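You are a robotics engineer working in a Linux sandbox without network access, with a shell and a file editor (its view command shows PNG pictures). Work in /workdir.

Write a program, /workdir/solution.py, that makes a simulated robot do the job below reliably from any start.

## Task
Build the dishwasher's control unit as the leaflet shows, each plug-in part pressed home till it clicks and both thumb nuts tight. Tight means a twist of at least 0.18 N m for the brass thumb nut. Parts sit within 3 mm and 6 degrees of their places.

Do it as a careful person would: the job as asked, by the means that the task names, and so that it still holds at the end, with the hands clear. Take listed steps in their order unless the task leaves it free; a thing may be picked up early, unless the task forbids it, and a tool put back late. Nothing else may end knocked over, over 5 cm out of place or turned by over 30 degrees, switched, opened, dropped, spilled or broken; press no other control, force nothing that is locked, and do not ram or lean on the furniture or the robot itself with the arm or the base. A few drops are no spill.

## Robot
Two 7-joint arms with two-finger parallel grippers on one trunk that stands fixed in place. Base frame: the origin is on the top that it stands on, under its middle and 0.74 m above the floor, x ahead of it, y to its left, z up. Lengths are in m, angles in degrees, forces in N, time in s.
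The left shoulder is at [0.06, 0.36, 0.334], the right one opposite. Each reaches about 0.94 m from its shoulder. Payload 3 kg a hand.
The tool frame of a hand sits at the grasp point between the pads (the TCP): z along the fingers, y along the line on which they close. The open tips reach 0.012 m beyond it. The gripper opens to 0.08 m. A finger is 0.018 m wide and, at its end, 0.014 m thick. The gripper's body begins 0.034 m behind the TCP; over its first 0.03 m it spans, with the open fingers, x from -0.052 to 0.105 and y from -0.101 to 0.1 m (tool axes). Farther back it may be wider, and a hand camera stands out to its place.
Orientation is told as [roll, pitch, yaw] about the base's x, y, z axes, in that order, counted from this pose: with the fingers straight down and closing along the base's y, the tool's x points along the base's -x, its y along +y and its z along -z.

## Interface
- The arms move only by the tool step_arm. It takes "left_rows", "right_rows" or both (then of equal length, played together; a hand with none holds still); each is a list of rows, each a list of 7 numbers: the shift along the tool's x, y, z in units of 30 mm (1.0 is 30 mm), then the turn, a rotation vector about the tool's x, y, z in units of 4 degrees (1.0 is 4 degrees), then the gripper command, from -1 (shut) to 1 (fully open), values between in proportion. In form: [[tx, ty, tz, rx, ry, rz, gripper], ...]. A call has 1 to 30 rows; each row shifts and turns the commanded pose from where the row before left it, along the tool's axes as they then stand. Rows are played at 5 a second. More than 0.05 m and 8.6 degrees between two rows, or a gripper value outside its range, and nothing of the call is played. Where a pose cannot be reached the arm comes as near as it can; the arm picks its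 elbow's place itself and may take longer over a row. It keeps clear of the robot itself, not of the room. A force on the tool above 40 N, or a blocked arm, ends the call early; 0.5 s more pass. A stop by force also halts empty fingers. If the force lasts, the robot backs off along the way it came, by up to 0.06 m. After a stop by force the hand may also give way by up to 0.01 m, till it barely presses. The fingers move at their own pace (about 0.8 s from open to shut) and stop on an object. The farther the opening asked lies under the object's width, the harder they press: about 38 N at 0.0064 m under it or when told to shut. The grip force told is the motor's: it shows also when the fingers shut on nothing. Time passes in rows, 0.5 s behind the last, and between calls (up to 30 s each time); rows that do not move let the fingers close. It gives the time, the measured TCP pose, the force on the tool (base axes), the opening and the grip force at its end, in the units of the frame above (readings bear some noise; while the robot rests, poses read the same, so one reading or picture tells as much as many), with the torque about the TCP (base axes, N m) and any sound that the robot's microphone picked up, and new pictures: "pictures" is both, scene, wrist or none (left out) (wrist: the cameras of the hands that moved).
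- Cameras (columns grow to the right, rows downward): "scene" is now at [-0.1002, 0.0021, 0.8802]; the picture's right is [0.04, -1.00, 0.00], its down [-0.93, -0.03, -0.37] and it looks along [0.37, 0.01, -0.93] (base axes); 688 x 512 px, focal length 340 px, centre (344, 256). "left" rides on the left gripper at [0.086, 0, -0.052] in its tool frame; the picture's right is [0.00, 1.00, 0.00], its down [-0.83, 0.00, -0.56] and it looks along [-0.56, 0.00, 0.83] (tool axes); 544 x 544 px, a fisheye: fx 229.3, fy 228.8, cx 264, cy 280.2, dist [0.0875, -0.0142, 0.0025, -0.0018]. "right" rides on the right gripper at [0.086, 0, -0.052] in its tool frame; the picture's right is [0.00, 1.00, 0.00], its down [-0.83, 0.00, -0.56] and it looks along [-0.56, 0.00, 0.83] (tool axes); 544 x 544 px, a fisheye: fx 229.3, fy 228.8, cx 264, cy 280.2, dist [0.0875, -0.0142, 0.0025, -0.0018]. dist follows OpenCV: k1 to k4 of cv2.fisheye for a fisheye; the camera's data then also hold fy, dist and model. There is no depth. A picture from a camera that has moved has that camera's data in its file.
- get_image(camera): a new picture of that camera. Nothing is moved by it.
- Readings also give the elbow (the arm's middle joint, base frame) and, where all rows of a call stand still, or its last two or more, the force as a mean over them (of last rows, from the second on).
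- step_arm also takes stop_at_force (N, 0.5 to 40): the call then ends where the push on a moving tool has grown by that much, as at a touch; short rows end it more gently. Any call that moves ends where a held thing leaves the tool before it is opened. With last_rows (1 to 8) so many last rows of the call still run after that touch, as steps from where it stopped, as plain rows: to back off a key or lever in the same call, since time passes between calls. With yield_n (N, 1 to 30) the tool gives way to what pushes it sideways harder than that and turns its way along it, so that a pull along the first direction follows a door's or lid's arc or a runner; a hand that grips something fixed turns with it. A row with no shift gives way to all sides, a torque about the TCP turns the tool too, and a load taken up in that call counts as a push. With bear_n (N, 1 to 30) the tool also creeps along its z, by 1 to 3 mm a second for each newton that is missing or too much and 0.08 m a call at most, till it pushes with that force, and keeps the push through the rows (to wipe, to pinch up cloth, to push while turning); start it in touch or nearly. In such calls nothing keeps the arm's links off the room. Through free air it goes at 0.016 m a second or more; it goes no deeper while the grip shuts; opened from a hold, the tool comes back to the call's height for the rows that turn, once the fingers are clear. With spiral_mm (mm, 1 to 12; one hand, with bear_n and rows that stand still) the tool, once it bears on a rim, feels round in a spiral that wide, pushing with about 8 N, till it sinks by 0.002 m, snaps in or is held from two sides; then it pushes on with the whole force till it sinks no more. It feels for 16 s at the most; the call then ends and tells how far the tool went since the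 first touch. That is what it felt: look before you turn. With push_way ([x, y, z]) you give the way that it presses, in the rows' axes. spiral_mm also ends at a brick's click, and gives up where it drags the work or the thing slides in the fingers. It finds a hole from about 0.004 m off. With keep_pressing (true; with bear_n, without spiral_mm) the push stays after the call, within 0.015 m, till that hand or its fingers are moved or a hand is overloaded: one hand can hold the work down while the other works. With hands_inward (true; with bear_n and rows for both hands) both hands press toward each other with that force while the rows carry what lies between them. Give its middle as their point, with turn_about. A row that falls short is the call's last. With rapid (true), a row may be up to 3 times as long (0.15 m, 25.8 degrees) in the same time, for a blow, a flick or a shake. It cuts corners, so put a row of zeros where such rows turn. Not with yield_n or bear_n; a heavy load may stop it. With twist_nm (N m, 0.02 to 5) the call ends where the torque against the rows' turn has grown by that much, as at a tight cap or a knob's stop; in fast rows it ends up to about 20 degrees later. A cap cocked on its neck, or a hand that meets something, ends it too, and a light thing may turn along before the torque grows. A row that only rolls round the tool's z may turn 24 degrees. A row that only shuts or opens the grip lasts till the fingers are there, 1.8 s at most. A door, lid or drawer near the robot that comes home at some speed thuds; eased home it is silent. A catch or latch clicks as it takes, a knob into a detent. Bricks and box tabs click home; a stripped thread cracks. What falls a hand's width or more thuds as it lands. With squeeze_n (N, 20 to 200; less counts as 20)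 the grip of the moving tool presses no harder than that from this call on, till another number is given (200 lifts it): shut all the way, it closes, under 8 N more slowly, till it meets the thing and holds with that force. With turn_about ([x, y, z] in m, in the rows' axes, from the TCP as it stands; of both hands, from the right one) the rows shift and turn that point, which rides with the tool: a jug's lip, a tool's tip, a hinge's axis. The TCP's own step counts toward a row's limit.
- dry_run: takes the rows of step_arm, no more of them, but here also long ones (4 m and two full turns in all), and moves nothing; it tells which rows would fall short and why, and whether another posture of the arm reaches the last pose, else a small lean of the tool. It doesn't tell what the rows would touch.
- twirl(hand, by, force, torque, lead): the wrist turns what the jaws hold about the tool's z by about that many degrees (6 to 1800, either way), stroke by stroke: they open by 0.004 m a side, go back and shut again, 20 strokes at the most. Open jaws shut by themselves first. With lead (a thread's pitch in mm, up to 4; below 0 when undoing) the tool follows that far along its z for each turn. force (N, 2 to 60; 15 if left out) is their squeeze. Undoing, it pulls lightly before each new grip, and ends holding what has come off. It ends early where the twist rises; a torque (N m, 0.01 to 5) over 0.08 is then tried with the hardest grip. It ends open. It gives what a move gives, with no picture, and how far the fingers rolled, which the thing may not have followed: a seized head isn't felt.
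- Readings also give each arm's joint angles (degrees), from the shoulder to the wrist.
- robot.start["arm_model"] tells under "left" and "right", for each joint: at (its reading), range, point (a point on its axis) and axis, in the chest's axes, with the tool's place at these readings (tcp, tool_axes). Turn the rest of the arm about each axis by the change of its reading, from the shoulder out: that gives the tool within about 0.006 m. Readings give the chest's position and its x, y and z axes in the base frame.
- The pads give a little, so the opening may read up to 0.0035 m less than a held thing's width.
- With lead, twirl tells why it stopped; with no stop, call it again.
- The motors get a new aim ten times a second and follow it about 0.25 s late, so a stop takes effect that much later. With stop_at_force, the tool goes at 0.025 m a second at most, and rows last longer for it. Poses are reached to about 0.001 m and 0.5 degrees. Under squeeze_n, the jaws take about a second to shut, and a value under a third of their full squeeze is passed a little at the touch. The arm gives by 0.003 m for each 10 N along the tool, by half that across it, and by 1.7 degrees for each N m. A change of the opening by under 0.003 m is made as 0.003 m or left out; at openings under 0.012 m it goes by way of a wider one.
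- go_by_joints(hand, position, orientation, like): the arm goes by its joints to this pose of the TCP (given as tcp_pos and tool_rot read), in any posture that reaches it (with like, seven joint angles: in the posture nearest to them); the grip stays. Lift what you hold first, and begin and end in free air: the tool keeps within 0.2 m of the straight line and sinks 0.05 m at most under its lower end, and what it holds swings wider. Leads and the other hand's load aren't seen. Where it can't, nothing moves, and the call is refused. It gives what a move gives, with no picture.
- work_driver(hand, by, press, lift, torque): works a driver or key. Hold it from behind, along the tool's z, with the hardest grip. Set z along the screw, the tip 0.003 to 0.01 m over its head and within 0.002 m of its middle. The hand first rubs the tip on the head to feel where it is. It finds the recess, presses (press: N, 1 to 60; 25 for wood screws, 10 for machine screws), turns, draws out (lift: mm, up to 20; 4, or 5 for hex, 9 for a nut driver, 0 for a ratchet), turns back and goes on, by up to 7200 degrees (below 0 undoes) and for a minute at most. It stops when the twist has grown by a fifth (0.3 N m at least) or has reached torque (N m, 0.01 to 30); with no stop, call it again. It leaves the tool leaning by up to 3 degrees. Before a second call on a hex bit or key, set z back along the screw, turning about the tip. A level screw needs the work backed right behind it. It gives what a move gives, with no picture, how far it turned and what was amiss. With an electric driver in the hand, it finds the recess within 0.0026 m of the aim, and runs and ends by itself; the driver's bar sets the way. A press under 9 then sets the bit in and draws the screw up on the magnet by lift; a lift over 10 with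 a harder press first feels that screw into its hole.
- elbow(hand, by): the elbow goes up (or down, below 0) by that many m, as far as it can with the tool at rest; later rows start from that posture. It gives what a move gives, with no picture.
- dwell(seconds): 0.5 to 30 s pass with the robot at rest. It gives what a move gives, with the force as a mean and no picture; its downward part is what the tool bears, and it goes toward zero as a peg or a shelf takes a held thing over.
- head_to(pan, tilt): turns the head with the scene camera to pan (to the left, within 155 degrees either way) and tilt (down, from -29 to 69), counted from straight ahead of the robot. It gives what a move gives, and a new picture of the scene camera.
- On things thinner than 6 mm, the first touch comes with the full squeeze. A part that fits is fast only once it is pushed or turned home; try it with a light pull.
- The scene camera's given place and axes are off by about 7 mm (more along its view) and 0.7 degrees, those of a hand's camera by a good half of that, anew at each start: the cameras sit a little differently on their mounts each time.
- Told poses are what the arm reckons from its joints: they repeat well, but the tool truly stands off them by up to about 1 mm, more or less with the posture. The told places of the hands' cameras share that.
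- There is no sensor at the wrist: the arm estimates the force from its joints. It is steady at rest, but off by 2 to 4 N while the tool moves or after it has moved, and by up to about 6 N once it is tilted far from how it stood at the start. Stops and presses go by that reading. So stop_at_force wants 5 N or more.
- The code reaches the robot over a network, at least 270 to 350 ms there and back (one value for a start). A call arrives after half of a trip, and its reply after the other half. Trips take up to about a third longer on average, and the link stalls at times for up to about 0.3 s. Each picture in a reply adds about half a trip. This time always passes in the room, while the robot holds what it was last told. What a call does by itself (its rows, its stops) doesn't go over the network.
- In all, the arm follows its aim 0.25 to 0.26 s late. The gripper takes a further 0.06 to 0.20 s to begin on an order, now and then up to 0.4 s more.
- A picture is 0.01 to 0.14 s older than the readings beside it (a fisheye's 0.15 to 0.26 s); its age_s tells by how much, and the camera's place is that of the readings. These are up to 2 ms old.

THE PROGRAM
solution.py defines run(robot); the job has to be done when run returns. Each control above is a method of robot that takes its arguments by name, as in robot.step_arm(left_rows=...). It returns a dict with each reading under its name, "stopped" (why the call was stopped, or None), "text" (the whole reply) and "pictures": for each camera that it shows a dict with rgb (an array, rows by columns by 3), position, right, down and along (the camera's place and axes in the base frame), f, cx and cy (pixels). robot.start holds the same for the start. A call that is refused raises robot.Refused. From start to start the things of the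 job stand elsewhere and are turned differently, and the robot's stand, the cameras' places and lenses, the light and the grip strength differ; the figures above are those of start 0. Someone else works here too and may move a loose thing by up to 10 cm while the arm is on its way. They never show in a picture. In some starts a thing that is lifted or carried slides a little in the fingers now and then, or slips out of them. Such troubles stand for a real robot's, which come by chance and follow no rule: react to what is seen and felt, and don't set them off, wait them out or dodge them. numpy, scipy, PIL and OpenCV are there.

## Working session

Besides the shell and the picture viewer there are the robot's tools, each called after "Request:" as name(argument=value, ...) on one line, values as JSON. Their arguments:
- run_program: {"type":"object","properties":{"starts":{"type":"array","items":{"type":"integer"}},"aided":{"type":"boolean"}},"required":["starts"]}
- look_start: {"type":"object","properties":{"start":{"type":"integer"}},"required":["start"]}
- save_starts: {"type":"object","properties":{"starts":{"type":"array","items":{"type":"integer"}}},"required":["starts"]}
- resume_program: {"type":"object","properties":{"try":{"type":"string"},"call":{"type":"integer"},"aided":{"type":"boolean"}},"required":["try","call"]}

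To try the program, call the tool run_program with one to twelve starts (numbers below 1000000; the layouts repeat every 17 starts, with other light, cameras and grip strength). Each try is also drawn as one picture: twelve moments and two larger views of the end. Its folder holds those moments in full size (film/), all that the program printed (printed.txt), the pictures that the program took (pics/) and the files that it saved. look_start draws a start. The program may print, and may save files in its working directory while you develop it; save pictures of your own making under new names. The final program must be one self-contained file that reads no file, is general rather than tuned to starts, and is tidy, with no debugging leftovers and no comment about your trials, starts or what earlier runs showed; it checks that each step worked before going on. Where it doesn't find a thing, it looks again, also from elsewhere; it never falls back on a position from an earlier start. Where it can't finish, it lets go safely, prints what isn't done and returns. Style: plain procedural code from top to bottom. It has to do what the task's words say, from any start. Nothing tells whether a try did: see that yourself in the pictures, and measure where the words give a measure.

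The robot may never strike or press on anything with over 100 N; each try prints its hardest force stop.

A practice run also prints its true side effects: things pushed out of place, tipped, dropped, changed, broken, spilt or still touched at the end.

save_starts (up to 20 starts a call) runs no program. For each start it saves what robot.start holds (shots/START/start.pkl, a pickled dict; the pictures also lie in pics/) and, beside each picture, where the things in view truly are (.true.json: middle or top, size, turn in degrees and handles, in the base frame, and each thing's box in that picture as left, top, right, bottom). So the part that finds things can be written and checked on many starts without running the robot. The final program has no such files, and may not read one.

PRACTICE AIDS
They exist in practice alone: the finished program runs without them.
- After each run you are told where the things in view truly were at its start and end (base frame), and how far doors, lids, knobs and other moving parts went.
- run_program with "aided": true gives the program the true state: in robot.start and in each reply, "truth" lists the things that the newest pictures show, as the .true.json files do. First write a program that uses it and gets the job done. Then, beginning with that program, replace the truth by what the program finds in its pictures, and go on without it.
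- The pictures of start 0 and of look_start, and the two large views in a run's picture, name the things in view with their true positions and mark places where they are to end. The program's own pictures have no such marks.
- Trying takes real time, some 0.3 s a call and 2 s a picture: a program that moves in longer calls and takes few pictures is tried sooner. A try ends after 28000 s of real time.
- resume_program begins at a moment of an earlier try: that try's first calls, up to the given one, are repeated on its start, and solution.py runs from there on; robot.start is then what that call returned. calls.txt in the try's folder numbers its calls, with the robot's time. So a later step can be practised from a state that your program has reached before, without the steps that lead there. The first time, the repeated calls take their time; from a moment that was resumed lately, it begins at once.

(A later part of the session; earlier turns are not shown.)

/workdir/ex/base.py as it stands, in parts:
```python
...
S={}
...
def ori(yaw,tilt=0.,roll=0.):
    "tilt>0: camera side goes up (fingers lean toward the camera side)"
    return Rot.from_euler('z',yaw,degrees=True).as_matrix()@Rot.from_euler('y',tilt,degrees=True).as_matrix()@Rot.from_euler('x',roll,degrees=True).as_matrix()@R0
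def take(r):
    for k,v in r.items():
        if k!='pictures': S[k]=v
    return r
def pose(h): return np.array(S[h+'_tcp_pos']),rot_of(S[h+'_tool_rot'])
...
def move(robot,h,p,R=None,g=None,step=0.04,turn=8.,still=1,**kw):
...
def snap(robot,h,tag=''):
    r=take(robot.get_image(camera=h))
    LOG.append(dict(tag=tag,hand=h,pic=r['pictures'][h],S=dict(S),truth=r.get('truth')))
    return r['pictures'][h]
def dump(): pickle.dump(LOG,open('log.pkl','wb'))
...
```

```bash
cd /workdir; ls runs/003_start0 runs/003_start0/pics | head -70; cat runs/003_start0/calls.txt | head; head -c 5000 runs/003_start0/printed.txt | tail -c 2200
cat > vis.py <<'E'
import numpy as np, cv2, pickle
from PIL import Image
def proj(p,X):
    X=np.asarray(X,float)-p['position']
    x,y,z=X@p['right'],X@p['down'],X@p['along']
    r=np.hypot(x,y)+1e-12;t=np.arctan2(r,z);k=p['dist'];t2=t*t
    d=t*(1+t2*(k[0]+t2*(k[1]+t2*(k[2]+t2*k[3]))))/r
    return np.stack([p['cx']+p['f']*x*d,p['cy']+p['fy']*y*d],-1)
def plane(p,o,u,v,W,H,s):
    a,b=np.meshgrid((np.arange(W)-W/2)*s,(np.arange(H)-H/2)*s)
    X=np.array(o)+a[...,None]*np.array(u)+b[...,None]*np.array(v)
    m=proj(p,X).astype(np.float32)
    return cv2.remap(p['rgb'],m[...,0],m[...,1],cv2.INTER_CUBIC)
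def gain(im,q=99.5,g=0.8):
    return (np.clip(im/np.percentile(im,q),0,1)**g*255).astype(np.uint8)
def save(im,n='v/a.png'): Image.fromarray(im).save(n)
E
python3 - <<'E'
from vis import *
L=pickle.load(open('runs/003_start0/log.pkl','rb'))
t=np.radians(57)
ims=[plane(L[i]['pic'],[0.60,L[i]['pic']['position'][1],0.125],[0,-1,0],[-np.cos(t),0,-np.sin(t)],660,900,0.00033) for i in (3,4,5)]
save(gain(np.hstack(ims)))
save(gain(np.hstack([cv2.resize(L[i]['pic']['rgb'][:460][::-1,::-1],None,fx=1.8,fy=1.8,interpolation=cv2.INTER_CUBIC) for i in (7,8)])),'v/b.png')
E
```

```text
runs/003_start0:
calls.txt
film
film.png
log.pkl
pics
printed.txt
solution.py

runs/003_start0/pics:
000_left.json
000_left.png
000_right.json
000_right.png
000_scene.json
000_scene.png
002_right.json
002_right.png
004_right.json
004_right.png
007_right.json
007_right.png
009_right.json
009_right.png
011_right.json
011_right.png
014_right.json
014_right.png
016_right.json
016_right.png
019_right.json
019_right.png
021_right.json
021_right.png
023_right.json
023_right.png
026_right.json
026_right.png
028_right.json
028_right.png
1 2.1 s step_arm
2 2.5 s get_image
3 4.5 s step_arm
4 4.8 s get_image
5 6.6 s step_arm
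6 6.9 s get_image
7 8.9 s step_arm
8 9.2 s get_image
9 11.0 s step_arm
10 11.4 s get_image
, -3.9, 9.6, 123.5, 0.7, 60.3, 41.4] F [0.1, 0.1, 0.4] w 0.08
time_s: 2.1
left_tcp_pos: [0.4709, 0.4197, 0.3069]
left_tool_rot: [0.0, 0.0, 0.0]
left_force: [-0.1, 0.1, -0.2]
left_wrist_torque: [-0.01, -0.03, 0.02]
left_grip_width: 0.08
left_grip_force: 0.0
left_joint angles: [-9.1, -21.3, 0.8, 145.1, 0.3, 56.2, -8.5]
left_elbow: [0.023, 0.3531, 0.6581]
right_tcp_pos: [0.4495, -0.0099, 0.3295]
right_tool_rot: [0.0, -0.1, 0.0]
right_force: [0.1, 0.1, 0.4]
right_wrist_torque: [-0.04, 0.13, 0.07]
right_grip_width: 0.08
right_grip_force: 0.1
right_joint angles: [32.3, -3.9, 9.6, 123.5, 0.7, 60.3, 41.4]
right_elbow: [0.1031, -0.317, 0.6549]
right joints allow a turn about the tool's z of: [70.0, -250.0]
chest position: [-0.0002, 0.0003, 0.334]
chest axes: [[1.0, -0.0001, 0.0], [0.0001, 1.0, 0.0], [0.0, 0.0, 1.0]]
head pan, tilt: [2.1, 68.1]
dict_keys(['stopped', 'text', 'time_s', 'left_tcp_pos', 'left_tool_rot', 'left_force', 'left_wrist_torque', 'left_grip_width', 'left_grip_force', 'left_joint angles', 'left_elbow', 'right_tcp_pos', 'right_tool_rot', 'right_force', 'right_wrist_torque', 'right_grip_width', 'right_grip_force', 'right_joint angles', 'right_elbow', "right joints allow a turn about the tool's z of", 'chest position', 'chest axes', 'head pan, tilt', 'truth', 'pictures'])
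taken
dict_keys(['stopped', 'text', 'taken', 'truth', 'pictures'])
right t 4.5 to [ 0.5867 -0.02    0.2525] err mm [-0.0641  0.6     0.1583] deg [-0.05  0.13 -0.19] J [29.1, 13.0, 5.2, 117.7, -16.2, 37.3, 45.8] F [-1.7, -0.4, 1.4] w 0.08
right t 6.6 to [0.5867 0.08   0.2525] err mm [ 0.3359  0.3    -0.6417] deg [-0.05  0.13 -0.19] J [35.5, 23.1, 6.8, 102.5, -18.7, 44.2, 53.6] F [-0.8, -1.1, 0.0] w 0.08
right t 8.9 to [0.5867 0.18   0.2525] err mm [0.8359 0.     0.6583] deg [ 0.21 -0.27  0.38] J [42.4, 36.0, 7.1, 81.3, -20.1, 53.7, 58.9] F [-1.2, -0.3, 0.2] w 0.08
right t 11.0 to [0.534  0.18   0.1651] err mm [ 0.015 -0.4    0.367] deg [-0.1   0.03  0.  ] J [42.9, 37.3, 8.6, 91.6, -18.6, 45.8, 61.8] F [-1.0, 0.3, 0.7] w 0.08
right t 13.2 to [0.534  0.08   0.1651] err mm [-0.485 -0.6    0.167] deg [-0.1   0.03  0.  ] J [36.3, 25.7, 7.9, 111.4, -18.0, 36.5, 57.1] F [-1.0, 0.9, 0.1] w 0.08
r
```

View /workdir/v/a.png

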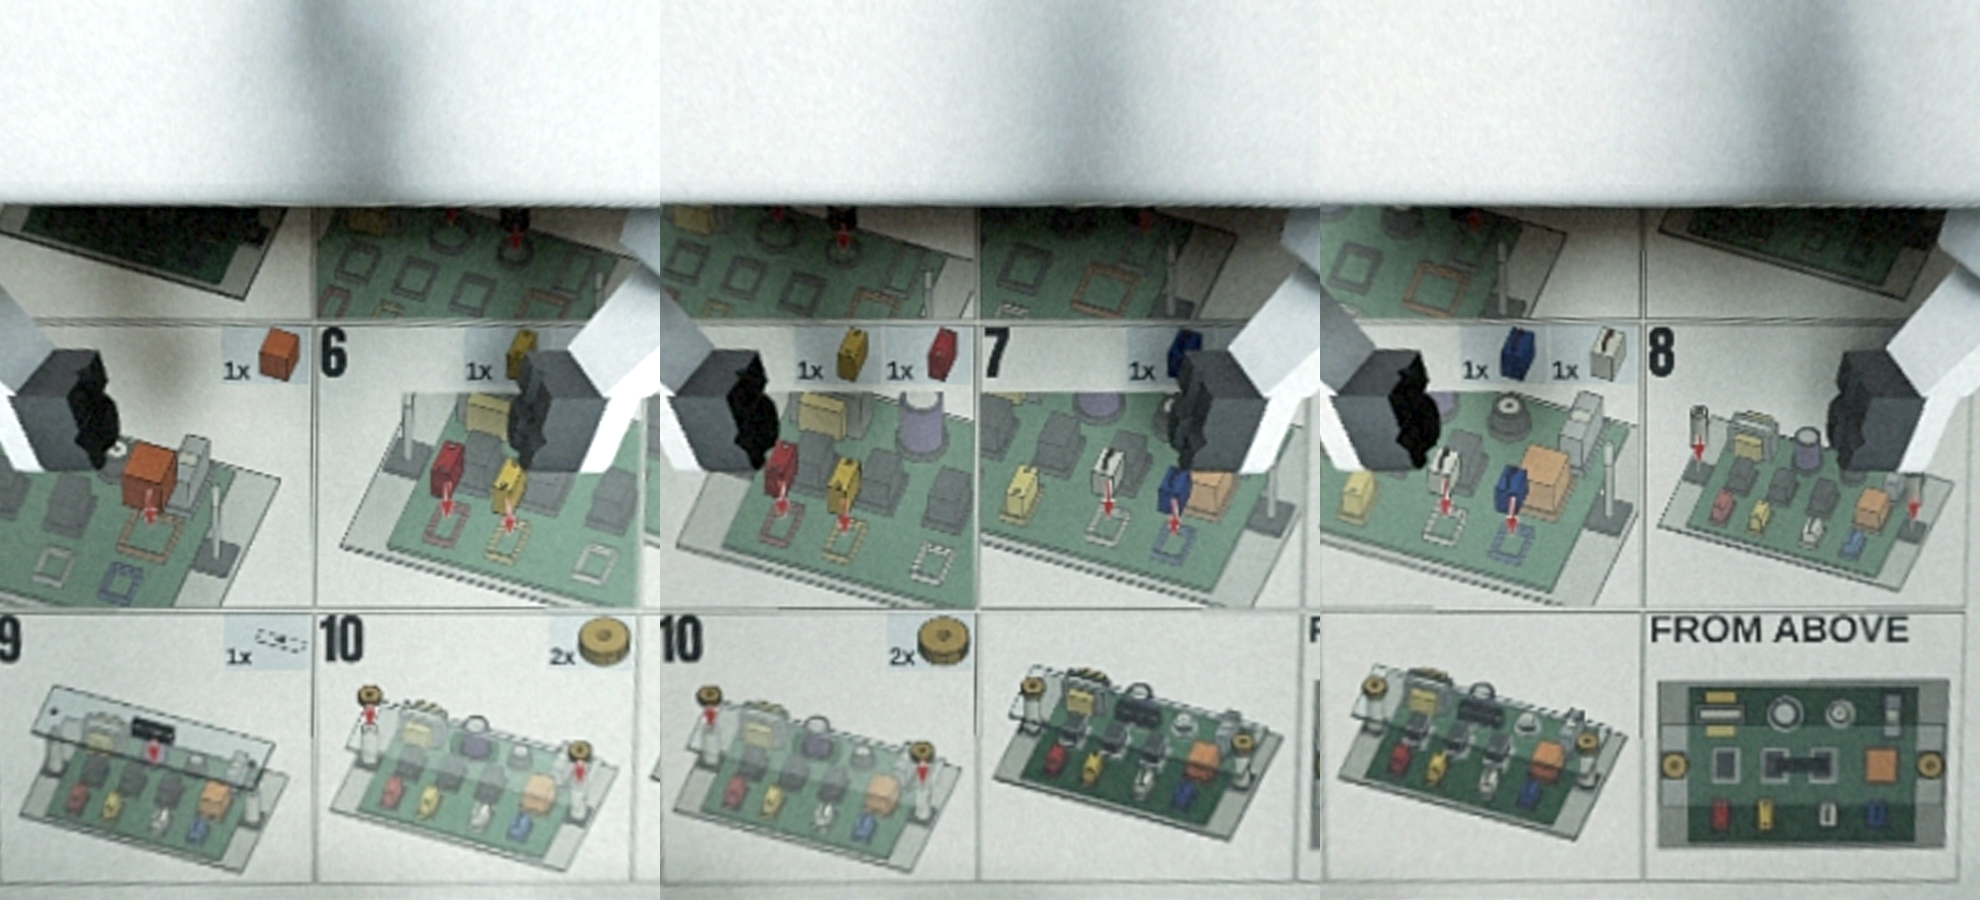

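View /workdir/v/b.png

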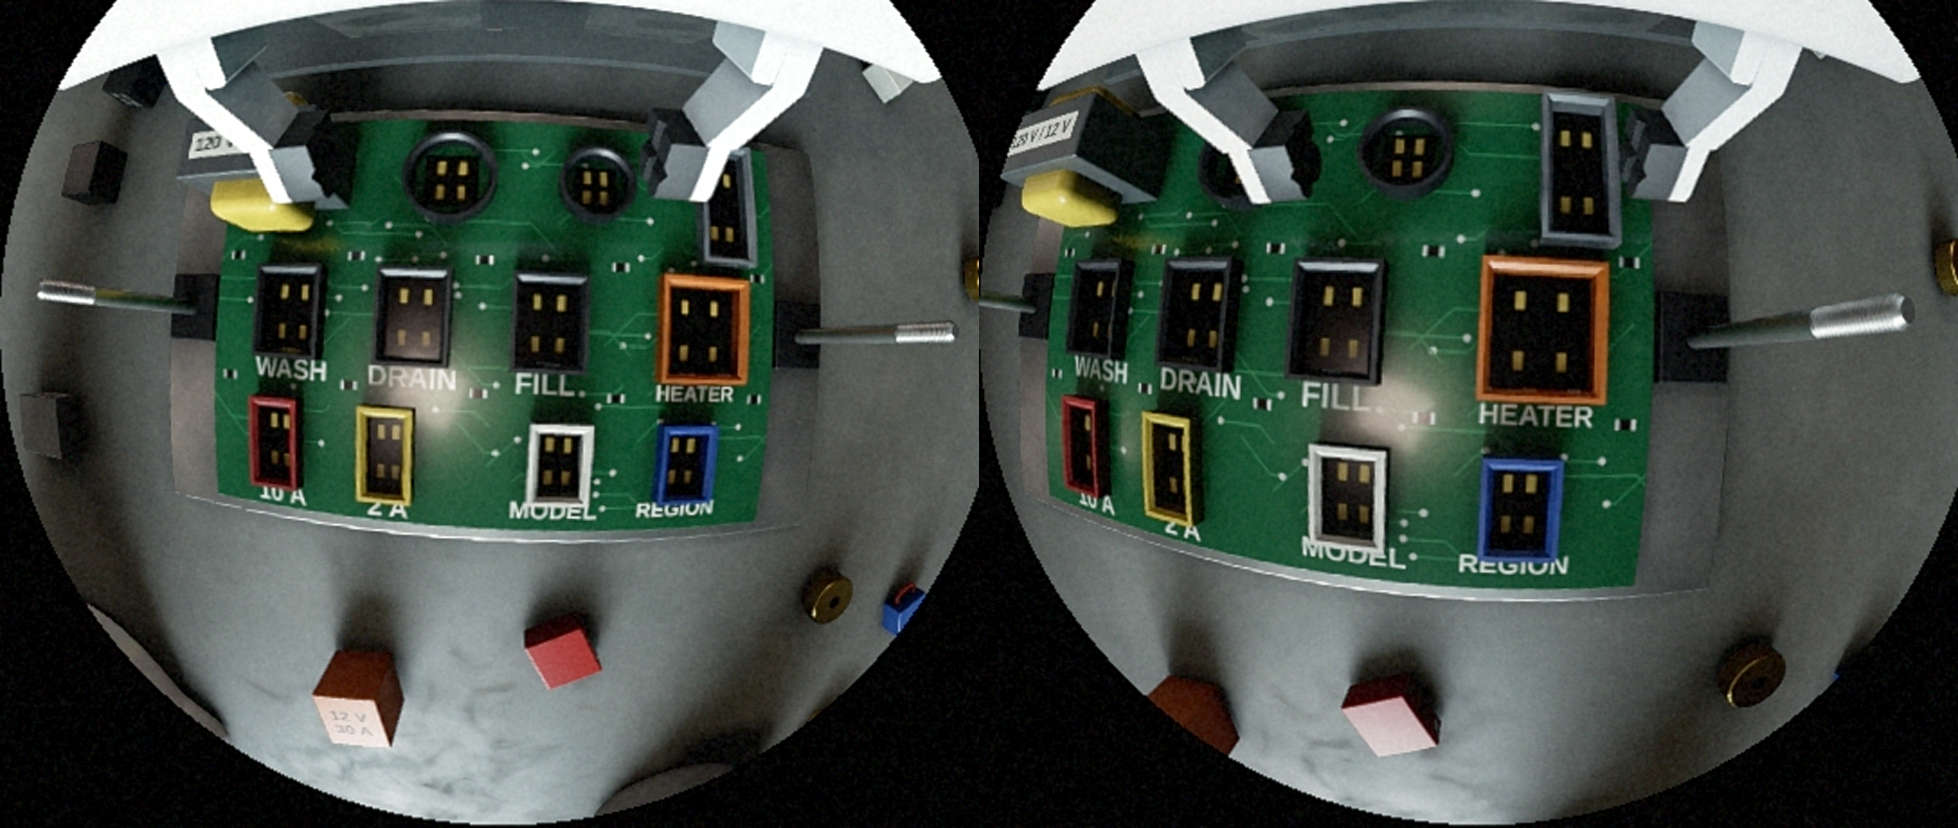

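```bash
cd /workdir; ls -la --time-style=full-iso runs/003_start0 | head -12; python3 - <<'E'
import pickle,numpy as np
from scipy.spatial.transform import Rotation as Rot
np.set_printoptions(precision=4,suppress=True,linewidth=200)
for s in (0,7):
  d=pickle.load(open(f'shots/{s}/start.pkl','rb'))
  for h in ('left','right'):
    m=d['arm_model'][h]
    R=np.eye(3);t=np.zeros(3)
    print(h)
    for a,p,q in zip(m['axis'],m['point'],m['at']):
        a=np.array(a);p=np.array(p);a/=np.linalg.norm(a)
        print(R@a,R@p+t)
        Ri=Rot.from_rotvec(-np.radians(q)*a).as_matrix()
        t=t+R@(p-Ri@p);R=R@Ri
    print(R@m['tcp']+t,(R@np.array(m['tool_axes']).T).ravel())
E
```

```text
total 10612
drwxr-xr-x 4 agent agent    4096 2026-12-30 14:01:39.937994230 +0000 .
drwxr-xr-x 4 agent agent    4096 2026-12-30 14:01:03.941992711 +0000 ..
-rw-r--r-- 1 agent agent     451 1970-01-01 00:00:00.000000000 +0000 calls.txt
drwxr-xr-x 2 agent agent    4096 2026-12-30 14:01:39.929994229 +0000 film
-rw-r--r-- 1 agent agent 1023810 1970-01-01 00:00:00.000000000 +0000 film.png
-rw-r--r-- 1 agent agent 9807134 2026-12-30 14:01:29.109993773 +0000 log.pkl
drwxr-xr-x 2 agent agent    4096 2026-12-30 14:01:29.081750706 +0000 pics
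-rw-r--r-- 1 agent agent    6015 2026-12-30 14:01:28.173993733 +0000 printed.txt
-rw-r--r-- 1 agent agent    3049 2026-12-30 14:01:03.947176469 +0000 solution.py
left
[ 0.  0. -1.] [0.06 0.36 0.  ]
[-0.0001  1.      0.    ] [0.06 0.36 0.  ]
[ 0.0001  0.     -1.    ] [0.06   0.36   0.3161]
[-0.0001  1.     -0.    ] [0.1425 0.36   0.316 ]
[ 0.0001  0.     -1.    ] [0.06 0.36 0.7 ]
[-0.0001  1.      0.    ] [0.06 0.36 0.7 ]
[ 0.0002 -0.     -1.    ] [-0.028  0.36   0.807]
[-0.028  0.36   0.907] [ 1.     -0.0001 -0.0002  0.0001  1.      0.      0.0002 -0.      1.    ]
right
[0. 0. 1.] [ 0.06 -0.36  0.  ]
[0. 1. 0.] [ 0.06 -0.36  0.  ]
[0. 0. 1.] [ 0.06  -0.36   0.316]
[ 0.  1. -0.] [ 0.1425 -0.3601  0.316 ]
[0. 0. 1.] [ 0.06 -0.36  0.7 ]
[-0.  1.  0.] [ 0.06 -0.36  0.7 ]
[-0. -0.  1.] [-0.028 -0.36   0.807]
[-0.0281 -0.36    0.907 ] [ 1. -0. -0.  0.  1. -0.  0.  0.  1.]
left
[ 0.  0. -1.] [0.06 0.36 0.  ]
[0.0001 1.     0.    ] [0.06 0.36 0.  ]
[ 0.0001  0.     -1.    ] [0.06  0.36  0.316]
[ 0.0001  1.     -0.    ] [0.1425 0.36   0.3161]
[ 0.0001 -0.0001 -1.    ] [0.0599 0.36   0.7001]
[ 0.0001  1.     -0.0001] [0.0599 0.36   0.7001]
[ 0.0001 -0.0001 -1.    ] [-0.028   0.3601  0.8071]
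[-0.028   0.3601  0.9071] [ 1.      0.0001 -0.0001 -0.0001  1.      0.0001  0.0001 -0.0001  1.    ]
right
[0. 0. 1.] [ 0.06 -0.36  0.  ]
[-0.0001  1.      0.    ] [ 0.06 -0.36  0.  ]
[-0. -0.  1.] [ 0.06   -0.3601  0.316 ]
[-0.  1. -0.] [ 0.1425 -0.36    0.316 ]
[-0.0001  0.0001  1.    ] [ 0.06 -0.36  0.7 ]
[-0.0001  1.     -0.0001] [ 0.06 -0.36  0.7 ]
[-0.      0.0001  1.    ] [-0.0281 -0.36    0.807 ]
[-0.028 -0.36   0.907] [ 1.     -0.0001 -0.      0.0001  1.      0.0001  0.     -0.0001  1.    ]
```

```bash
cd /workdir; cat > ex/e2.py <<'E'
def run(robot):
    take(robot.start)
    h='right'
    move(robot,h,[0.45,-0.2,0.33],ori(0))
    r=robot.dry_run(right_rows=[[0,0,20,0,0,0,1],[30,0,0,0,0,0,1]]); print({k:v for k,v in r.items() if k not in('truth',)})
    r=robot.dry_run(right_rows=[[0,0,2,0,0,0,1],[0,0,0,0,0,20,1],[0,0,0,0,0,20,1]]); print({k:v for k,v in r.items() if k not in('truth',)})
    r=robot.dry_run(right_rows=[[0,0,2,0,0,0,1]]); print({k:v for k,v in r.items() if k not in('truth',)})
    def part(h,tag,c,yaws,z=0.045):
        for y in yaws:
            p,R=pose(h); move(robot,h,[p[0],p[1],0.15]); move(robot,h,[c[0],c[1],0.15],ori(y))
            R=ori(y)
            move(robot,h,np.array([c[0],c[1],z])+R[:,0]*0.0,R); snap(robot,h,tag)
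    part(h,'wj',[0.449,-0.114],[35,125],0.035)
    part(h,'buz',[0.279,-0.228],[0],0.035)
    part(h,'cap',[0.258,-0.343],[131,41,-49],0.045)
    part(h,'nut',[0.34,-0.15],[0],0.04)
    part(h,'yf',[0.14,-0.128],[18,108,198],0.04)
    p,R=pose(h); move(robot,h,[p[0],p[1],0.2]); move(robot,h,[0.45,-0.35,0.15],ori(90))
    for tilt,roll in [(0,0),(-15,0),(-25,0),(-35,0),(-45,0),(0,15),(0,30),(45,0),(60,0),(70,0),(80,0),(90,0)]:
        move(robot,h,[0.45,-0.35,0.12],ori(90,tilt,roll),g=-0.3)
        move(robot,h,[0.45,-0.35,0.085])
        move(robot,h,[0.45,-0.35,-0.003],step=0.004,stop_at_force=6)
        print('TOUCH',tilt,roll,S[h+'_tcp_pos'],S[h+'_force'],S[h+'_wrist_torque'],S[h+'_joint angles'],S[h+'_elbow'])
        move(robot,h,[0.45,-0.35,0.12])
    h='left'
    part(h,'rel',[0.346,0.47],[-43,47,-133],0.07)
    part(h,'mod',[0.248,0.351],[2,-88,-178],0.035)
    part(h,'rel',[0.435,0.3],[-18,-108,-198],0.04)
    dump()
E
cat ex/base.py ex/e2.py > solution.py
```

```text
(no output)
```

Request:
run_program(starts=[0], aided=true)

```text
start 0: the program ran to its end; ended at 216 s after 130 calls; force stops 0; side effects: none; picture: runs/004_start0/film.png
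truly, at the start (base frame, m): control board chassis middle [0.304, 0.108, 0.042], turned -93.0 degrees; spacer post middle [0.233, 0.462, 0.026], turned -50.0 degrees; spacer post middle [0.414, 0.467, 0.026], turned 55.0 degrees; splash guard middle [0.459, 0.089, 0.012], turned -90.0 degrees; small relay middle [0.346, 0.47, 0.01], turned -43.0 degrees; small relay middle [0.435, 0.3, 0.01], turned -18.0 degrees; small relay middle [0.381, 0.317, 0.01], turned -95.0 degrees; heater relay middle [0.137, 0.166, 0.016], turned -84.0 degrees; red fuse plug middle [0.162, 0.078, 0.007], turned 114.0 degrees; yellow fuse plug middle [0.05, -0.093, 0.007], turned -110.0 degrees; white jumper middle [0.449, -0.114, 0.008], turned 35.0 degrees; blue jumper middle [0.14, -0.128, 0.008], turned 18.0 degrees; program module middle [0.248, 0.351, 0.008], turned -178.0 degrees; capacitor can middle [0.258, -0.343, 0.014], turned 131.0 degrees; round buzzer middle [0.279, -0.228, 0.01], turned 9.0 degrees; brass thumb nut middle [0.167, -0.057, 0.007], turned -56.0 degrees
truly, at the end (base frame, m): control board chassis middle [0.304, 0.108, 0.042], turned -93.0 degrees; spacer post middle [0.233, 0.462, 0.026], turned -50.0 degrees; spacer post middle [0.414, 0.467, 0.026], turned 55.0 degrees; splash guard middle [0.459, 0.089, 0.012], turned -90.0 degrees; small relay middle [0.346, 0.47, 0.01], turned -43.0 degrees; small relay middle [0.435, 0.3, 0.01], turned -18.0 degrees; small relay middle [0.381, 0.317, 0.01], turned -95.0 degrees; heater relay middle [0.137, 0.166, 0.016], turned -84.0 degrees; red fuse plug middle [0.162, 0.078, 0.007], turned 114.0 degrees; yellow fuse plug middle [0.05, -0.093, 0.007], turned -110.0 degrees; blue jumper middle [0.14, -0.128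, 0.008], turned 18.0 degrees; program module middle [0.248, 0.351, 0.008], turned -178.0 degrees; capacitor can middle [0.258, -0.343, 0.014], turned 131.0 degrees; round buzzer middle [0.279, -0.228, 0.01], turned 9.0 degrees; brass thumb nut middle [0.167, -0.057, 0.007], turned -56.0 degrees
-0.01  -0.31 177.2 ] J [-81.3, -52.5, 76.2, 166.9, 67.4, 56.7, 118.7] F [-2.5, -0.8, 0.9] w 0.08
left t 197.8 to [0.3457 0.4697 0.15  ] err mm [0.  0.  0.2] deg [0. 0. 0.] J [-81.3, -52.5, 76.2, 166.9, 67.4, 56.7, 118.7] F [-2.5, -0.9, 0.9] w 0.08
left t 198.9 to [0.248 0.351 0.15 ] err mm [ 97.7 118.7   0.2] deg [-0.16 -0.15 87.2 ] J [-81.3, -52.5, 76.2, 166.9, 67.4, 56.7, 118.7] F [-2.6, -0.9, 0.9] w 0.08
left t 199.9 to [0.248 0.351 0.035] err mm [ 97.7 118.7 115.2] deg [-0.16 -0.15 87.2 ] J [-81.3, -52.5, 76.2, 166.9, 67.4, 56.7, 118.7] F [-2.5, -0.8, 0.9] w 0.08
left t 201.8 to [0.3457 0.4697 0.15  ] err mm [-0.1  0.  -1.1] deg [0. 0. 0.] J [-81.4, -52.3, 76.4, 167.0, 67.6, 56.5, 118.6] F [-2.1, -1.0, 1.0] w 0.08
left t 202.8 to [0.248 0.351 0.15 ] err mm [ 96.8 117.9  -1. ] deg [-0.2  0.1 -2.8] J [-80.9, -52.5, 76.3, 167.2, 67.7, 56.6, 118.7] F [-1.9, -0.9, 0.5] w 0.08
left t 203.8 to [0.248 0.351 0.035] err mm [ 96.8 117.9 113.9] deg [-0.2  0.  -2.8] J [-81.0, -52.4, 76.3, 167.2, 67.7, 56.6, 118.7] F [-1.8, -0.8, 0.6] w 0.08
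left t 205.6 to [0.3448 0.4689 0.15  ] err mm [ 0.   0.  -1.1] deg [0. 0. 0.] J [-81.0, -52.4, 76.3, 167.2, 67.7, 56.6, 118.7] F [-1.8, -0.9, 0.5] w 0.08
left t 206.8 to [0.435 0.3   0.15 ] err mm [-90.2 168.9  -1.1] deg [ -0.06  -0.27 157.2 ] J [-81.0, -52.4, 76.3, 167.2, 67.7, 56.6, 118.7] F [-2.0, -0.9, 0.5] w 0.08
left t 207.8 to [0.435 0.3   0.04 ] err mm [-90.2 168.9 108.9] deg [ -0.06  -0.27 157.2 ] J [-81.0, -52.4, 76.3, 167.2, 67.7, 56.6, 118.7] F [-1.8, -0.9, 0.5] w 0.08
left t 209.6 to [0.3448 0.4689 0.15  ] err mm [ 0.   0.  -1.1] deg [0. 0. 0.] J [-81.0, -52.4, 76.3, 167.2, 67.7, 56.6, 118.7] F [-1.8, -0.9, 0.4] w 0.08
left t 210.7 to [0.435 0.3   0.15 ] err mm [-90.2 168.9  -1.1] deg [-0.18 -0.12 67.2 ] J [-81.0, -52.4, 76.3, 167.2, 67.7, 56.6, 118.7] F [-1.9, -0.9, 0.4] w 0.08
left t 211.7 to [0.435 0.3   0.04 ] err mm [-90.2 168.9 108.9] deg [-0.18 -0.12 67.2 ] J [-81.0, -52.4, 76.3, 167.2, 67.7, 56.6, 118.7] F [-1.8, -0.8, 0.4] w 0.08
left t 213.4 to [0.3448 0.4689 0.15  ] err mm [ 0.   0.  -1.1] deg [0. 0. 0.] J [-81.0, -52.4, 76.3, 167.2, 67.7, 56.6, 118.7] F [-1.8, -0.8, 0.4] w 0.08
left t 214.5 to [0.435 0.3   0.15 ] err mm [-90.2 168.9  -1.1] deg [ -0.2    0.04 -22.8 ] J [-81.0, -52.4, 76.3, 167.2, 67.7, 56.6, 118.7] F [-1.8, -0.7, 0.4] w 0.08
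left t 215.5 to [0.435 0.3   0.04 ] err mm [-89.4 165.6 107.8] deg [ -0.2    0.04 -22.3 ] J [-80.5, -52.3, 76.6, 167.2, 67.9, 56.4, 118.7] F [-1.9, -0.3, 0.0] w 0.08
```

```bash
cd /workdir; P=runs/004_start0/printed.txt; head -24 $P | cut -c1-900; grep -E "TOUCH|STOPPED" $P | cut -c1-260; grep "^left" $P | head -12 | cut -c1-220
```

```text
right t 2.5 to [ 0.45 -0.2   0.33] err mm [-0.1 -1.  -0.3] deg [0. 0. 0.] J [21.2, -21.8, 0.9, 141.9, 0.4, 59.8, 21.8] F [-0.7, -0.2, 1.1] w 0.08
{'stopped': None, 'text': "right hand would fall short: row 2 (row 2: the arm would meet the robot's body; short by 0.59 m and 0.0 degrees; another posture of the arm reaches the last pose)", 'right hand would fall short': "row 2 (row 2: the arm would meet the robot's body; short by 0.59 m and 0.0 degrees; another posture of the arm reaches the last pose)", 'pictures': {}}
{'stopped': None, 'text': "right hand would fall short: row 3 (row 3: the arm would meet the robot's body; short by 0.0 m and 19.0 degrees; another posture of the arm reaches the last pose)", 'right hand would fall short': "row 3 (row 3: the arm would meet the robot's body; short by 0.0 m and 19.0 degrees; another posture of the arm reaches the last pose)", 'pictures': {}}
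{'stopped': None, 'text': 'every row is in reach', 'every row is in reach': '', 'pictures': {}}
right t 5.7 to [ 0.4499 -0.201   0.15  ] err mm [0.8 0.5 0.3] deg [ 0.   0.  -0.1] J [20.5, -1.5, 1.7, 152.3, 0.1, 29.3, 22.1] F [-0.6, 1.2, -0.5] w 0.08
right t 7.8 to [ 0.449 -0.114  0.15 ] err mm [ 0.3 -0.2 -0.3] deg [0.1 0.2 0.2] J [25.1, 4.0, 7.1, 145.0, -1.2, 31.2, -1.5] F [-0.3, -0.5, 0.1] w 0.08
right t 9.5 to [ 0.449 -0.114  0.035] err mm [0.1 0.3 0.8] deg [-0.  -0.3 -0.2] J [26.5, 22.6, 4.5, 143.2, -7.1, 14.0, 2.3] F [-1.2, -0.6, 0.3] w 0.08
right t 11.6 to [ 0.4491 -0.1137  0.15  ] err mm [-0.4 -0.1 -0.3] deg [-0.  -0.1 -0. ] J [23.4, 3.9, 8.8, 145.3, -1.1, 30.4, -2.1] F [-0.2, -0.7, 0.7] w 0.08
right t 15.1 to [ 0.449 -0.114  0.15 ] err mm [ 0.   0.3 -0.8] deg [-0.1 -0.2  0.1] J [18.4, 4.2, 13.7, 145.0, -1.5, 31.1, -91.6] F [-0.8, -0.9, -0.2] w 0.08
right t 16.8 to [ 0.449 -0.114  0.035] err mm [ 0.1 -0.3 -0.2] deg [-0.1 -0.1  0.2] J [24.4, 22.8, 6.1, 142.9, -9.2, 14.6, -85.8] F [0.5, -0.8, 0.9] w 0.08
right t 18.9 to [ 0.4491 -0.1143  0.15  ] err mm [-0.6  0.9  1.1] deg [0. 0. 0.] J [20.1, 3.8, 12.2, 145.1, -1.4, 31.3, -91.4] F [-0.8, -0.7, -0.3] w 0.08
right t 24.1 to [ 0.279 -0.228  0.15 ] err mm [3.7 1.7 0.1] deg [ 0.1 -0.  -2.2] J [-24.9, -86.4, 82.6, 173.6, 82.1, 87.2, -20.7] F [-0.2, 0.1, -0.8] w 0.08
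right t 26.6 to [ 0.279 -0.228  0.035] err mm [ 0.5 -0.9 -1.1] deg [ 0.3 -0.1  0. ] J [-32.7, -76.2, 111.5, 170.0, 108.7, 72.5, -22.8] F [-0.3, 0.1, 1.9] w 0.08
right t 28.3 to [ 0.2795 -0.2289  0.15  ] err mm [  1.4  -0.2 -48.1] deg [0. 0. 0.] J [-26.3, -72.0, 92.3, 173.8, 90.1, 71.7, -19.7] F [-0.9, -0.2, -0.3] w 0.08
right t 29.3 to [ 0.258 -0.343  0.15 ] err mm [ 23.7 112.  -47.6] deg [ -0.11   0.33 127.2 ] J [-26.6, -78.4, 93.7, 173.8, 92.1, 78.1, -23.9] F [-1.3, -1.0, 1.0] w 0.08
right t 30.4 to [ 0.258 -0.343  0.045] err mm [ 24.5 109.2  55.4] deg [ -0.21   0.39 123.3 ] J [-27.9, -71.6, 92.5, 173.7, 90.1, 71.6, -28.9] F [-0.7, -0.4, -0.8] w 0.08
right t 32.4 to [ 0.2825 -0.2338  0.15  ] err mm [ 0.2 -0.1 -0.2] deg [ 0.1 -0.1  0. ] J [-26.8, -98.7, 86.0, 173.9, 86.7, 99.1, -28.4] F [-0.9, -0.8, 0.7] w 0.08
right t 33.5 to [ 0.258 -0.343  0.15 ] err mm [ 24.8 108.1  -0.3] deg [ 0.14  0.25 32.8 ] J [-27.0, -98.6, 86.0, 174.0, 86.6, 99.1, -29.1] F [-0.5, -1.2, -0.4] w 0.08
right t 34.6 to [ 0.258 -0.343  0.045] err mm [ 24.9 107.4 104.8] deg [-0.    0.74 32.3 ] J [-27.7, -98.4, 85.7, 173.7, 86.2, 99.4, -30.1] F [-0.6, -0.9, 0.5] w 0.08
right t 36.4 to [ 0.2829 -0.2356  0.15  ] err mm [-0.2  0.  -0.3] deg [-0.  -0.1  0. ] J [-27.5, -97.3, 85.5, 173.8, 85.8, 98.3, -30.0] F [-0.3, 0.2, 0.7] w 0.08
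right t 37.5 to [ 0.258 -0.343  0.15 ] err mm [ 24.8 106.2   0.7] deg [  0.53   0.54 -56.7 ] J [-27.8, -98.7, 85.5, 173.8, 86.0, 99.6, -29.3] F [-1.4, -1.6, 0.7] w 0.08
right t 38.6 to [ 0.258 -0.343  0.045] err mm [ 24.8 106.3 105.6] deg [  0.53   0.55 -56.1 ] J [-27.8, -98.6, 85.5, 173.8, 86.0, 99.5, -28.7] F [-1.4, -1.2, 0.5] w 0.08
right t 40.3 to [ 0.2828 -0.2367  0.15  ] err mm [0.  0.  0.6] deg [ 0.  -0.  -0.1] J [-27.8, -98.6, 85.5, 173.8, 86.0, 99.5, -28.8] F [-1.4, -1.2, 0.5] w 0.08
right t 41.6 to [ 0.34 -0.15  0.15] err mm [-35.5 -54.1  -0.2] deg [ 0.32  0.39 -4.7 ] J [-31.6, -91.7, 84.9, 167.7, 84.9, 93.0, -24.0] F [0.2, -0.2, 0.2] w 0.08
STOPPED stopped in row 20 (right hand): the force on the tool changed by as much as was asked; the commanded pose now lies on the row's line, as far along as the tool got
TOUCH 0 0 [0.4502, -0.35, 0.0126] [-1.0, -0.1, -0.1] [-0.04, -0.03, -0.01] [-97.8, -56.7, 117.0, 145.9, 90.6, 48.2, -145.8] [0.1721, -0.0879, 0.4759]
STOPPED stopped in row 19 (right hand): the force on the tool changed by as much as was asked; the commanded pose now lies on the row's line, as far along as the tool got
TOUCH -15 0 [0.4497, -0.3491, 0.0142] [-0.4, 0.7, 1.9] [-0.05, 0.02, 0.03] [-108.2, -49.2, 117.6, 145.7, 92.0, 55.6, -156.2] [0.212, -0.1319, 0.5119]
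STOPPED stopped in row 20 (right hand): the force on the tool changed by as much as was asked; the commanded pose now lies on the row's line, as far along as the tool got
TOUCH -25 0 [0.4518, -0.351, 0.015] [-0.7, -0.4, 0.5] [-0.06, 0.0, -0.17] [-117.7, -45.7, 119.7, 144.3, 90.9, 62.8, -162.2] [0.2422, -0.168, 0.525]
STOPPED stopped in row 19 (right hand): the force on the tool changed by as much as was asked; the commanded pose now lies on the row's line, as far along as the tool got
TOUCH -35 0 [0.4491, -0.3497, 0.0152] [-1.8, 0.5, -0.2] [0.06, -0.06, -0.08] [-126.1, -44.2, 122.5, 143.0, 89.8, 70.3, -166.7] [0.265, -0.197, 0.53]
STOPPED stopped in row 16 (right hand): the force on the tool changed by as much as was asked; the commanded pose now lies on the row's line, as far along as the tool got
TOUCH -45 0 [0.4493, -0.3501, 0.032] [-1.5, 0.6, 2.7] [-0.31, -0.11, -0.21] [-133.1, -42.5, 123.2, 141.6, 86.5, 79.3, -168.7] [0.279, -0.227, 0.5369]
STOPPED stopped in row 19 (right hand): the force on the tool changed by as much as was asked; the commanded pose now lies on the row's line, as far along as the tool got
TOUCH 0 15 [0.4503, -0.3501, 0.0192] [-0.8, -0.6, 1.9] [0.01, 0.02, 0.1] [-105.1, -53.4, 117.0, 139.8, 67.4, 56.4, -133.6] [0.2029, -0.1132, 0.492]
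STOPPED stopped in row 17 (right hand): the force on the tool changed by as much as was asked; the commanded pose now lies on the row's line, as far along as the tool got
TOUCH 0 30 [0.4506, -0.3497, 0.025] [-0.5, 0.4, 2.1] [-0.01, 0.0, 0.03] [-112.1, -55.8, 118.2, 130.5, 53.1, 70.8, -126.4] [0.234, -0.1249, 0.4802]
STOPPED stopped in row 20 (right hand): the force on the tool changed by as much as was asked; the commanded pose now lies on the row's line, as far along as the tool got
TOUCH 45 0 [0.4491, -0.3507, 0.015] [0.1, -1.8, 0.5] [0.15, 0.19, -0.05] [-82.9, -71.2, 122.6, 143.4, 46.9, 35.3, -92.1] [0.09, -0.0399, 0.394]
STOPPED stopped in row 17 (right hand): the force on the tool changed by as much as was asked; the commanded pose now lies on the row's line, as far along as the tool got
TOUCH 60 0 [0.4496, -0.3499, 0.0228] [0.3, -2.4, 0.3] [0.08, 0.27, -0.04] [-82.5, -72.7, 123.3, 140.3, 22.4, 40.5, -71.0] [0.0869, -0.0392, 0.3852]
STOPPED stopped in row 15 (right hand): the force on the tool changed by as much as was asked; the commanded pose now lies on the row's line, as far along as the tool got
TOUCH 70 0 [0.4501, -0.3502, 0.033] [0.5, -3.5, 2.6] [0.48, 0.12, 0.11] [-82.2, -74.1, 123.6, 137.7, 10.8, 46.3, -61.8] [0.085, -0.0371, 0.377]
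STOPPED stopped in row 13 (right hand): the force on the tool changed by as much as was asked; the commanded pose now lies on the row's line, as far along as the tool got
TOUCH 80 0 [0.4495, -0.3503, 0.0433] [-0.3, -1.9, 3.0] [0.36, 0.05, 0.12] [-82.6, -75.9, 124.8, 134.2, 1.2, 53.8, -54.6] [0.086, -0.036, 0.3652]
STOPPED stopped in row 8 (right hand): the arm was blocked (forearm on something outside); the commanded pose is now the measured one
TOUCH 90 0 [0.4523, -0.3487, 0.0622] [1.7, -3.4, 0.7] [0.02, 0.31, -0.08] [-82.5, -78.5, 125.2, 130.8, -5.8, 61.9, -50.1] [0.085, -0.0353, 0.3501]
left t 173.5 to [0.471  0.4199 0.15  ] err mm [-0.4  0.1 -0.1] deg [ 0.  -0.1  0. ] J [-8.9, -2.4, 0.6, 153.5, 0.0, 28.8, -8.3] F [-2.2, -2.0, 0.5] w 0.08
left t 175.7 to [0.346 0.47  0.15 ] err mm [0.2 0.  0. ] deg [-0.   0.3  0.1] J [-12.3, -20.5, -11.2, 172.5, -8.8, 28.0, -58.2] F [-1.5, -1.4, -0.1] w 0.08
left t 177.4 to [0.346 0.47  0.07 ] err mm [ 1.  -0.5  0.3] deg [ 0.1 -0.4  0. ] J [-5.9, 1.4, -13.6, 171.6, 5.6, 7.1, -68.1] F [-2.9, -0.7, 0.6] w 0.08
left t 179.5 to [0.347  0.4695 0.15  ] err mm [-0.7 -0.3 -0.3] deg [0. 0. 0.] J [-9.6, -20.8, -14.6, 172.6, -10.2, 27.9, -57.3] F [-1.5, -0.1, 0.0] w 0.08
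left t 183.0 to [0.346 0.47  0.15 ] err mm [ 0.2  0.6 -0.7] deg [-0.1  0.  -0.1] J [-24.3, -20.2, 4.1, 172.7, 2.8, 27.5, 24.2] F [-1.5, -0.9, -0.3] w 0.08
left t 184.5 to [0.346 0.47  0.07 ] err mm [-0.2 -0.8  0.4] deg [-0.1  0.  -0.1] J [-26.0, 1.1, 4.7, 171.8, -1.6, 7.2, 27.3] F [-1.9, -0.1, 0.5] w 0.08
left t 186.5 to [0.3458 0.4692 0.15  ] err mm [0.1 0.5 0.4] deg [0. 0. 0.] J [-26.4, -20.6, 7.1, 172.7, 5.1, 27.8, 22.8] F [-1.7, -1.6, -0.3] w 0.08
left t 191.0 to [0.346 0.47  0.15 ] err mm [-0.4 -0.1  0. ] deg [-0.19 -0.07 42.  ] J [-81.4, -52.6, 76.3, 166.9, 67.6, 56.8, 118.7] F [-2.6, -0.8, 1.0] w 0.08
left t 192.1 to [0.346 0.47  0.07 ] err mm [-0.3 -0.3 80.2] deg [-0.19 -0.07 42.2 ] J [-81.3, -52.4, 76.2, 166.9, 67.4, 56.7, 118.7] F [-2.5, -0.8, 0.8] w 0.08
left t 193.8 to [0.3457 0.4697 0.15  ] err mm [0.  0.  0.2] deg [0. 0. 0.] J [-81.3, -52.5, 76.2, 166.9, 67.4, 56.7, 118.7] F [-2.5, -0.9, 0.9] w 0.08
left t 194.9 to [0.248 0.351 0.15 ] err mm [ 97.7 118.7   0.2] deg [ -0.01  -0.31 177.2 ] J [-81.3, -52.5, 76.2, 166.9, 67.4, 56.7, 118.7] F [-2.5, -0.9, 1.0] w 0.08
left t 196.0 to [0.248 0.351 0.035] err mm [ 97.7 118.7 115.2] deg [ -0.01  -0.31 177.2 ] J [-81.3, -52.5, 76.2, 166.9, 67.4, 56.7, 118.7] F [-2.5, -0.8, 0.9] w 0.08
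```

```bash
cd /workdir; cat >> vis.py <<'E'
def pin(p,c,size=0.07,N=300,up=(0,0,1)):
    c=np.array(c,float);d=c-p['position'];d/=np.linalg.norm(d)
    u=np.cross(d,up);
    if np.linalg.norm(u)<0.1: u=-p['right']
    u/=np.linalg.norm(u);v=np.cross(d,u)
    return plane(p,c,u,v,N,N,size/N)
def grid(ims,n):
    ims=list(ims)
    while len(ims)%n: ims.append(np.zeros_like(ims[0]))
    return np.vstack([np.hstack(ims[i:i+n]) for i in range(0,len(ims),n)])
def label(im,t):
    im=np.ascontiguousarray(im);cv2.putText(im,str(t),(3,14),cv2.FONT_HERSHEY_SIMPLEX,0.45,(255,255,0),1);return im
E
python3 - <<'E'
from vis import *
L=pickle.load(open('runs/004_start0/log.pkl','rb'))
C=dict(wj=[0.449,-0.114,.008],buz=[0.279,-0.228,.01],cap=[0.258,-0.343,.014],nut=[0.34,-0.15,0],yf=[0.14,-0.128,0.008],rel=[0.346,0.47,.01],mod=[0.248,0.351,0.008])
for i,l in enumerate(L): print(i,l['tag'],l['S'][l['hand']+'_tcp_pos'],l['S'][l['hand']+'_tool_rot'])
ims=[label(gain(pin(l['pic'],C[l['tag']])),l['tag']) for l in [L[i] for i in (0,1,2,3,7,8,9,10,11,12)]]
save(grid(ims,5))
E
```

```text
0 wj [0.4491, -0.1137, 0.0358] [0.0, -0.3, 35.2]
1 wj [0.4491, -0.1143, 0.0348] [0.1, -0.1, 124.8]
2 buz [0.2795, -0.2289, 0.0339] [-0.3, -0.1, 0.0]
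3 cap [0.2825, -0.2338, 0.1004] [-0.2, 0.3, 7.7]
4 cap [0.2829, -0.2356, 0.1498] [-0.2, 0.7, 8.7]
5 cap [0.2828, -0.2367, 0.1506] [-0.2, 0.7, 7.1]
6 nut [0.3402, -0.1507, 0.0401] [-0.2, 0.1, -0.3]
7 yf [0.1727, -0.1288, 0.1416] [-0.2, 0.2, 15.2]
8 yf [0.159, -0.1243, 0.1367] [-0.3, 0.9, 57.3]
9 yf [0.1514, -0.122, 0.1362] [0.5, 1.0, 123.7]
10 rel [0.347, 0.4695, 0.0703] [-0.1, -0.4, -43.0]
11 rel [0.3458, 0.4692, 0.0704] [0.1, 0.0, 47.1]
12 rel [0.3457, 0.4697, 0.1502] [0.2, 0.0, -175.2]
13 mod [0.3457, 0.4697, 0.1502] [0.2, 0.0, -175.2]
14 mod [0.3457, 0.4697, 0.1502] [0.2, 0.0, -175.2]
15 mod [0.3448, 0.4689, 0.1489] [0.2, 0.0, -175.2]
16 rel [0.3448, 0.4689, 0.1489] [0.2, 0.0, -175.2]
17 rel [0.3448, 0.4689, 0.1489] [0.2, 0.0, -175.2]
18 rel [0.3456, 0.4656, 0.1478] [0.2, 0.0, -175.7]
```

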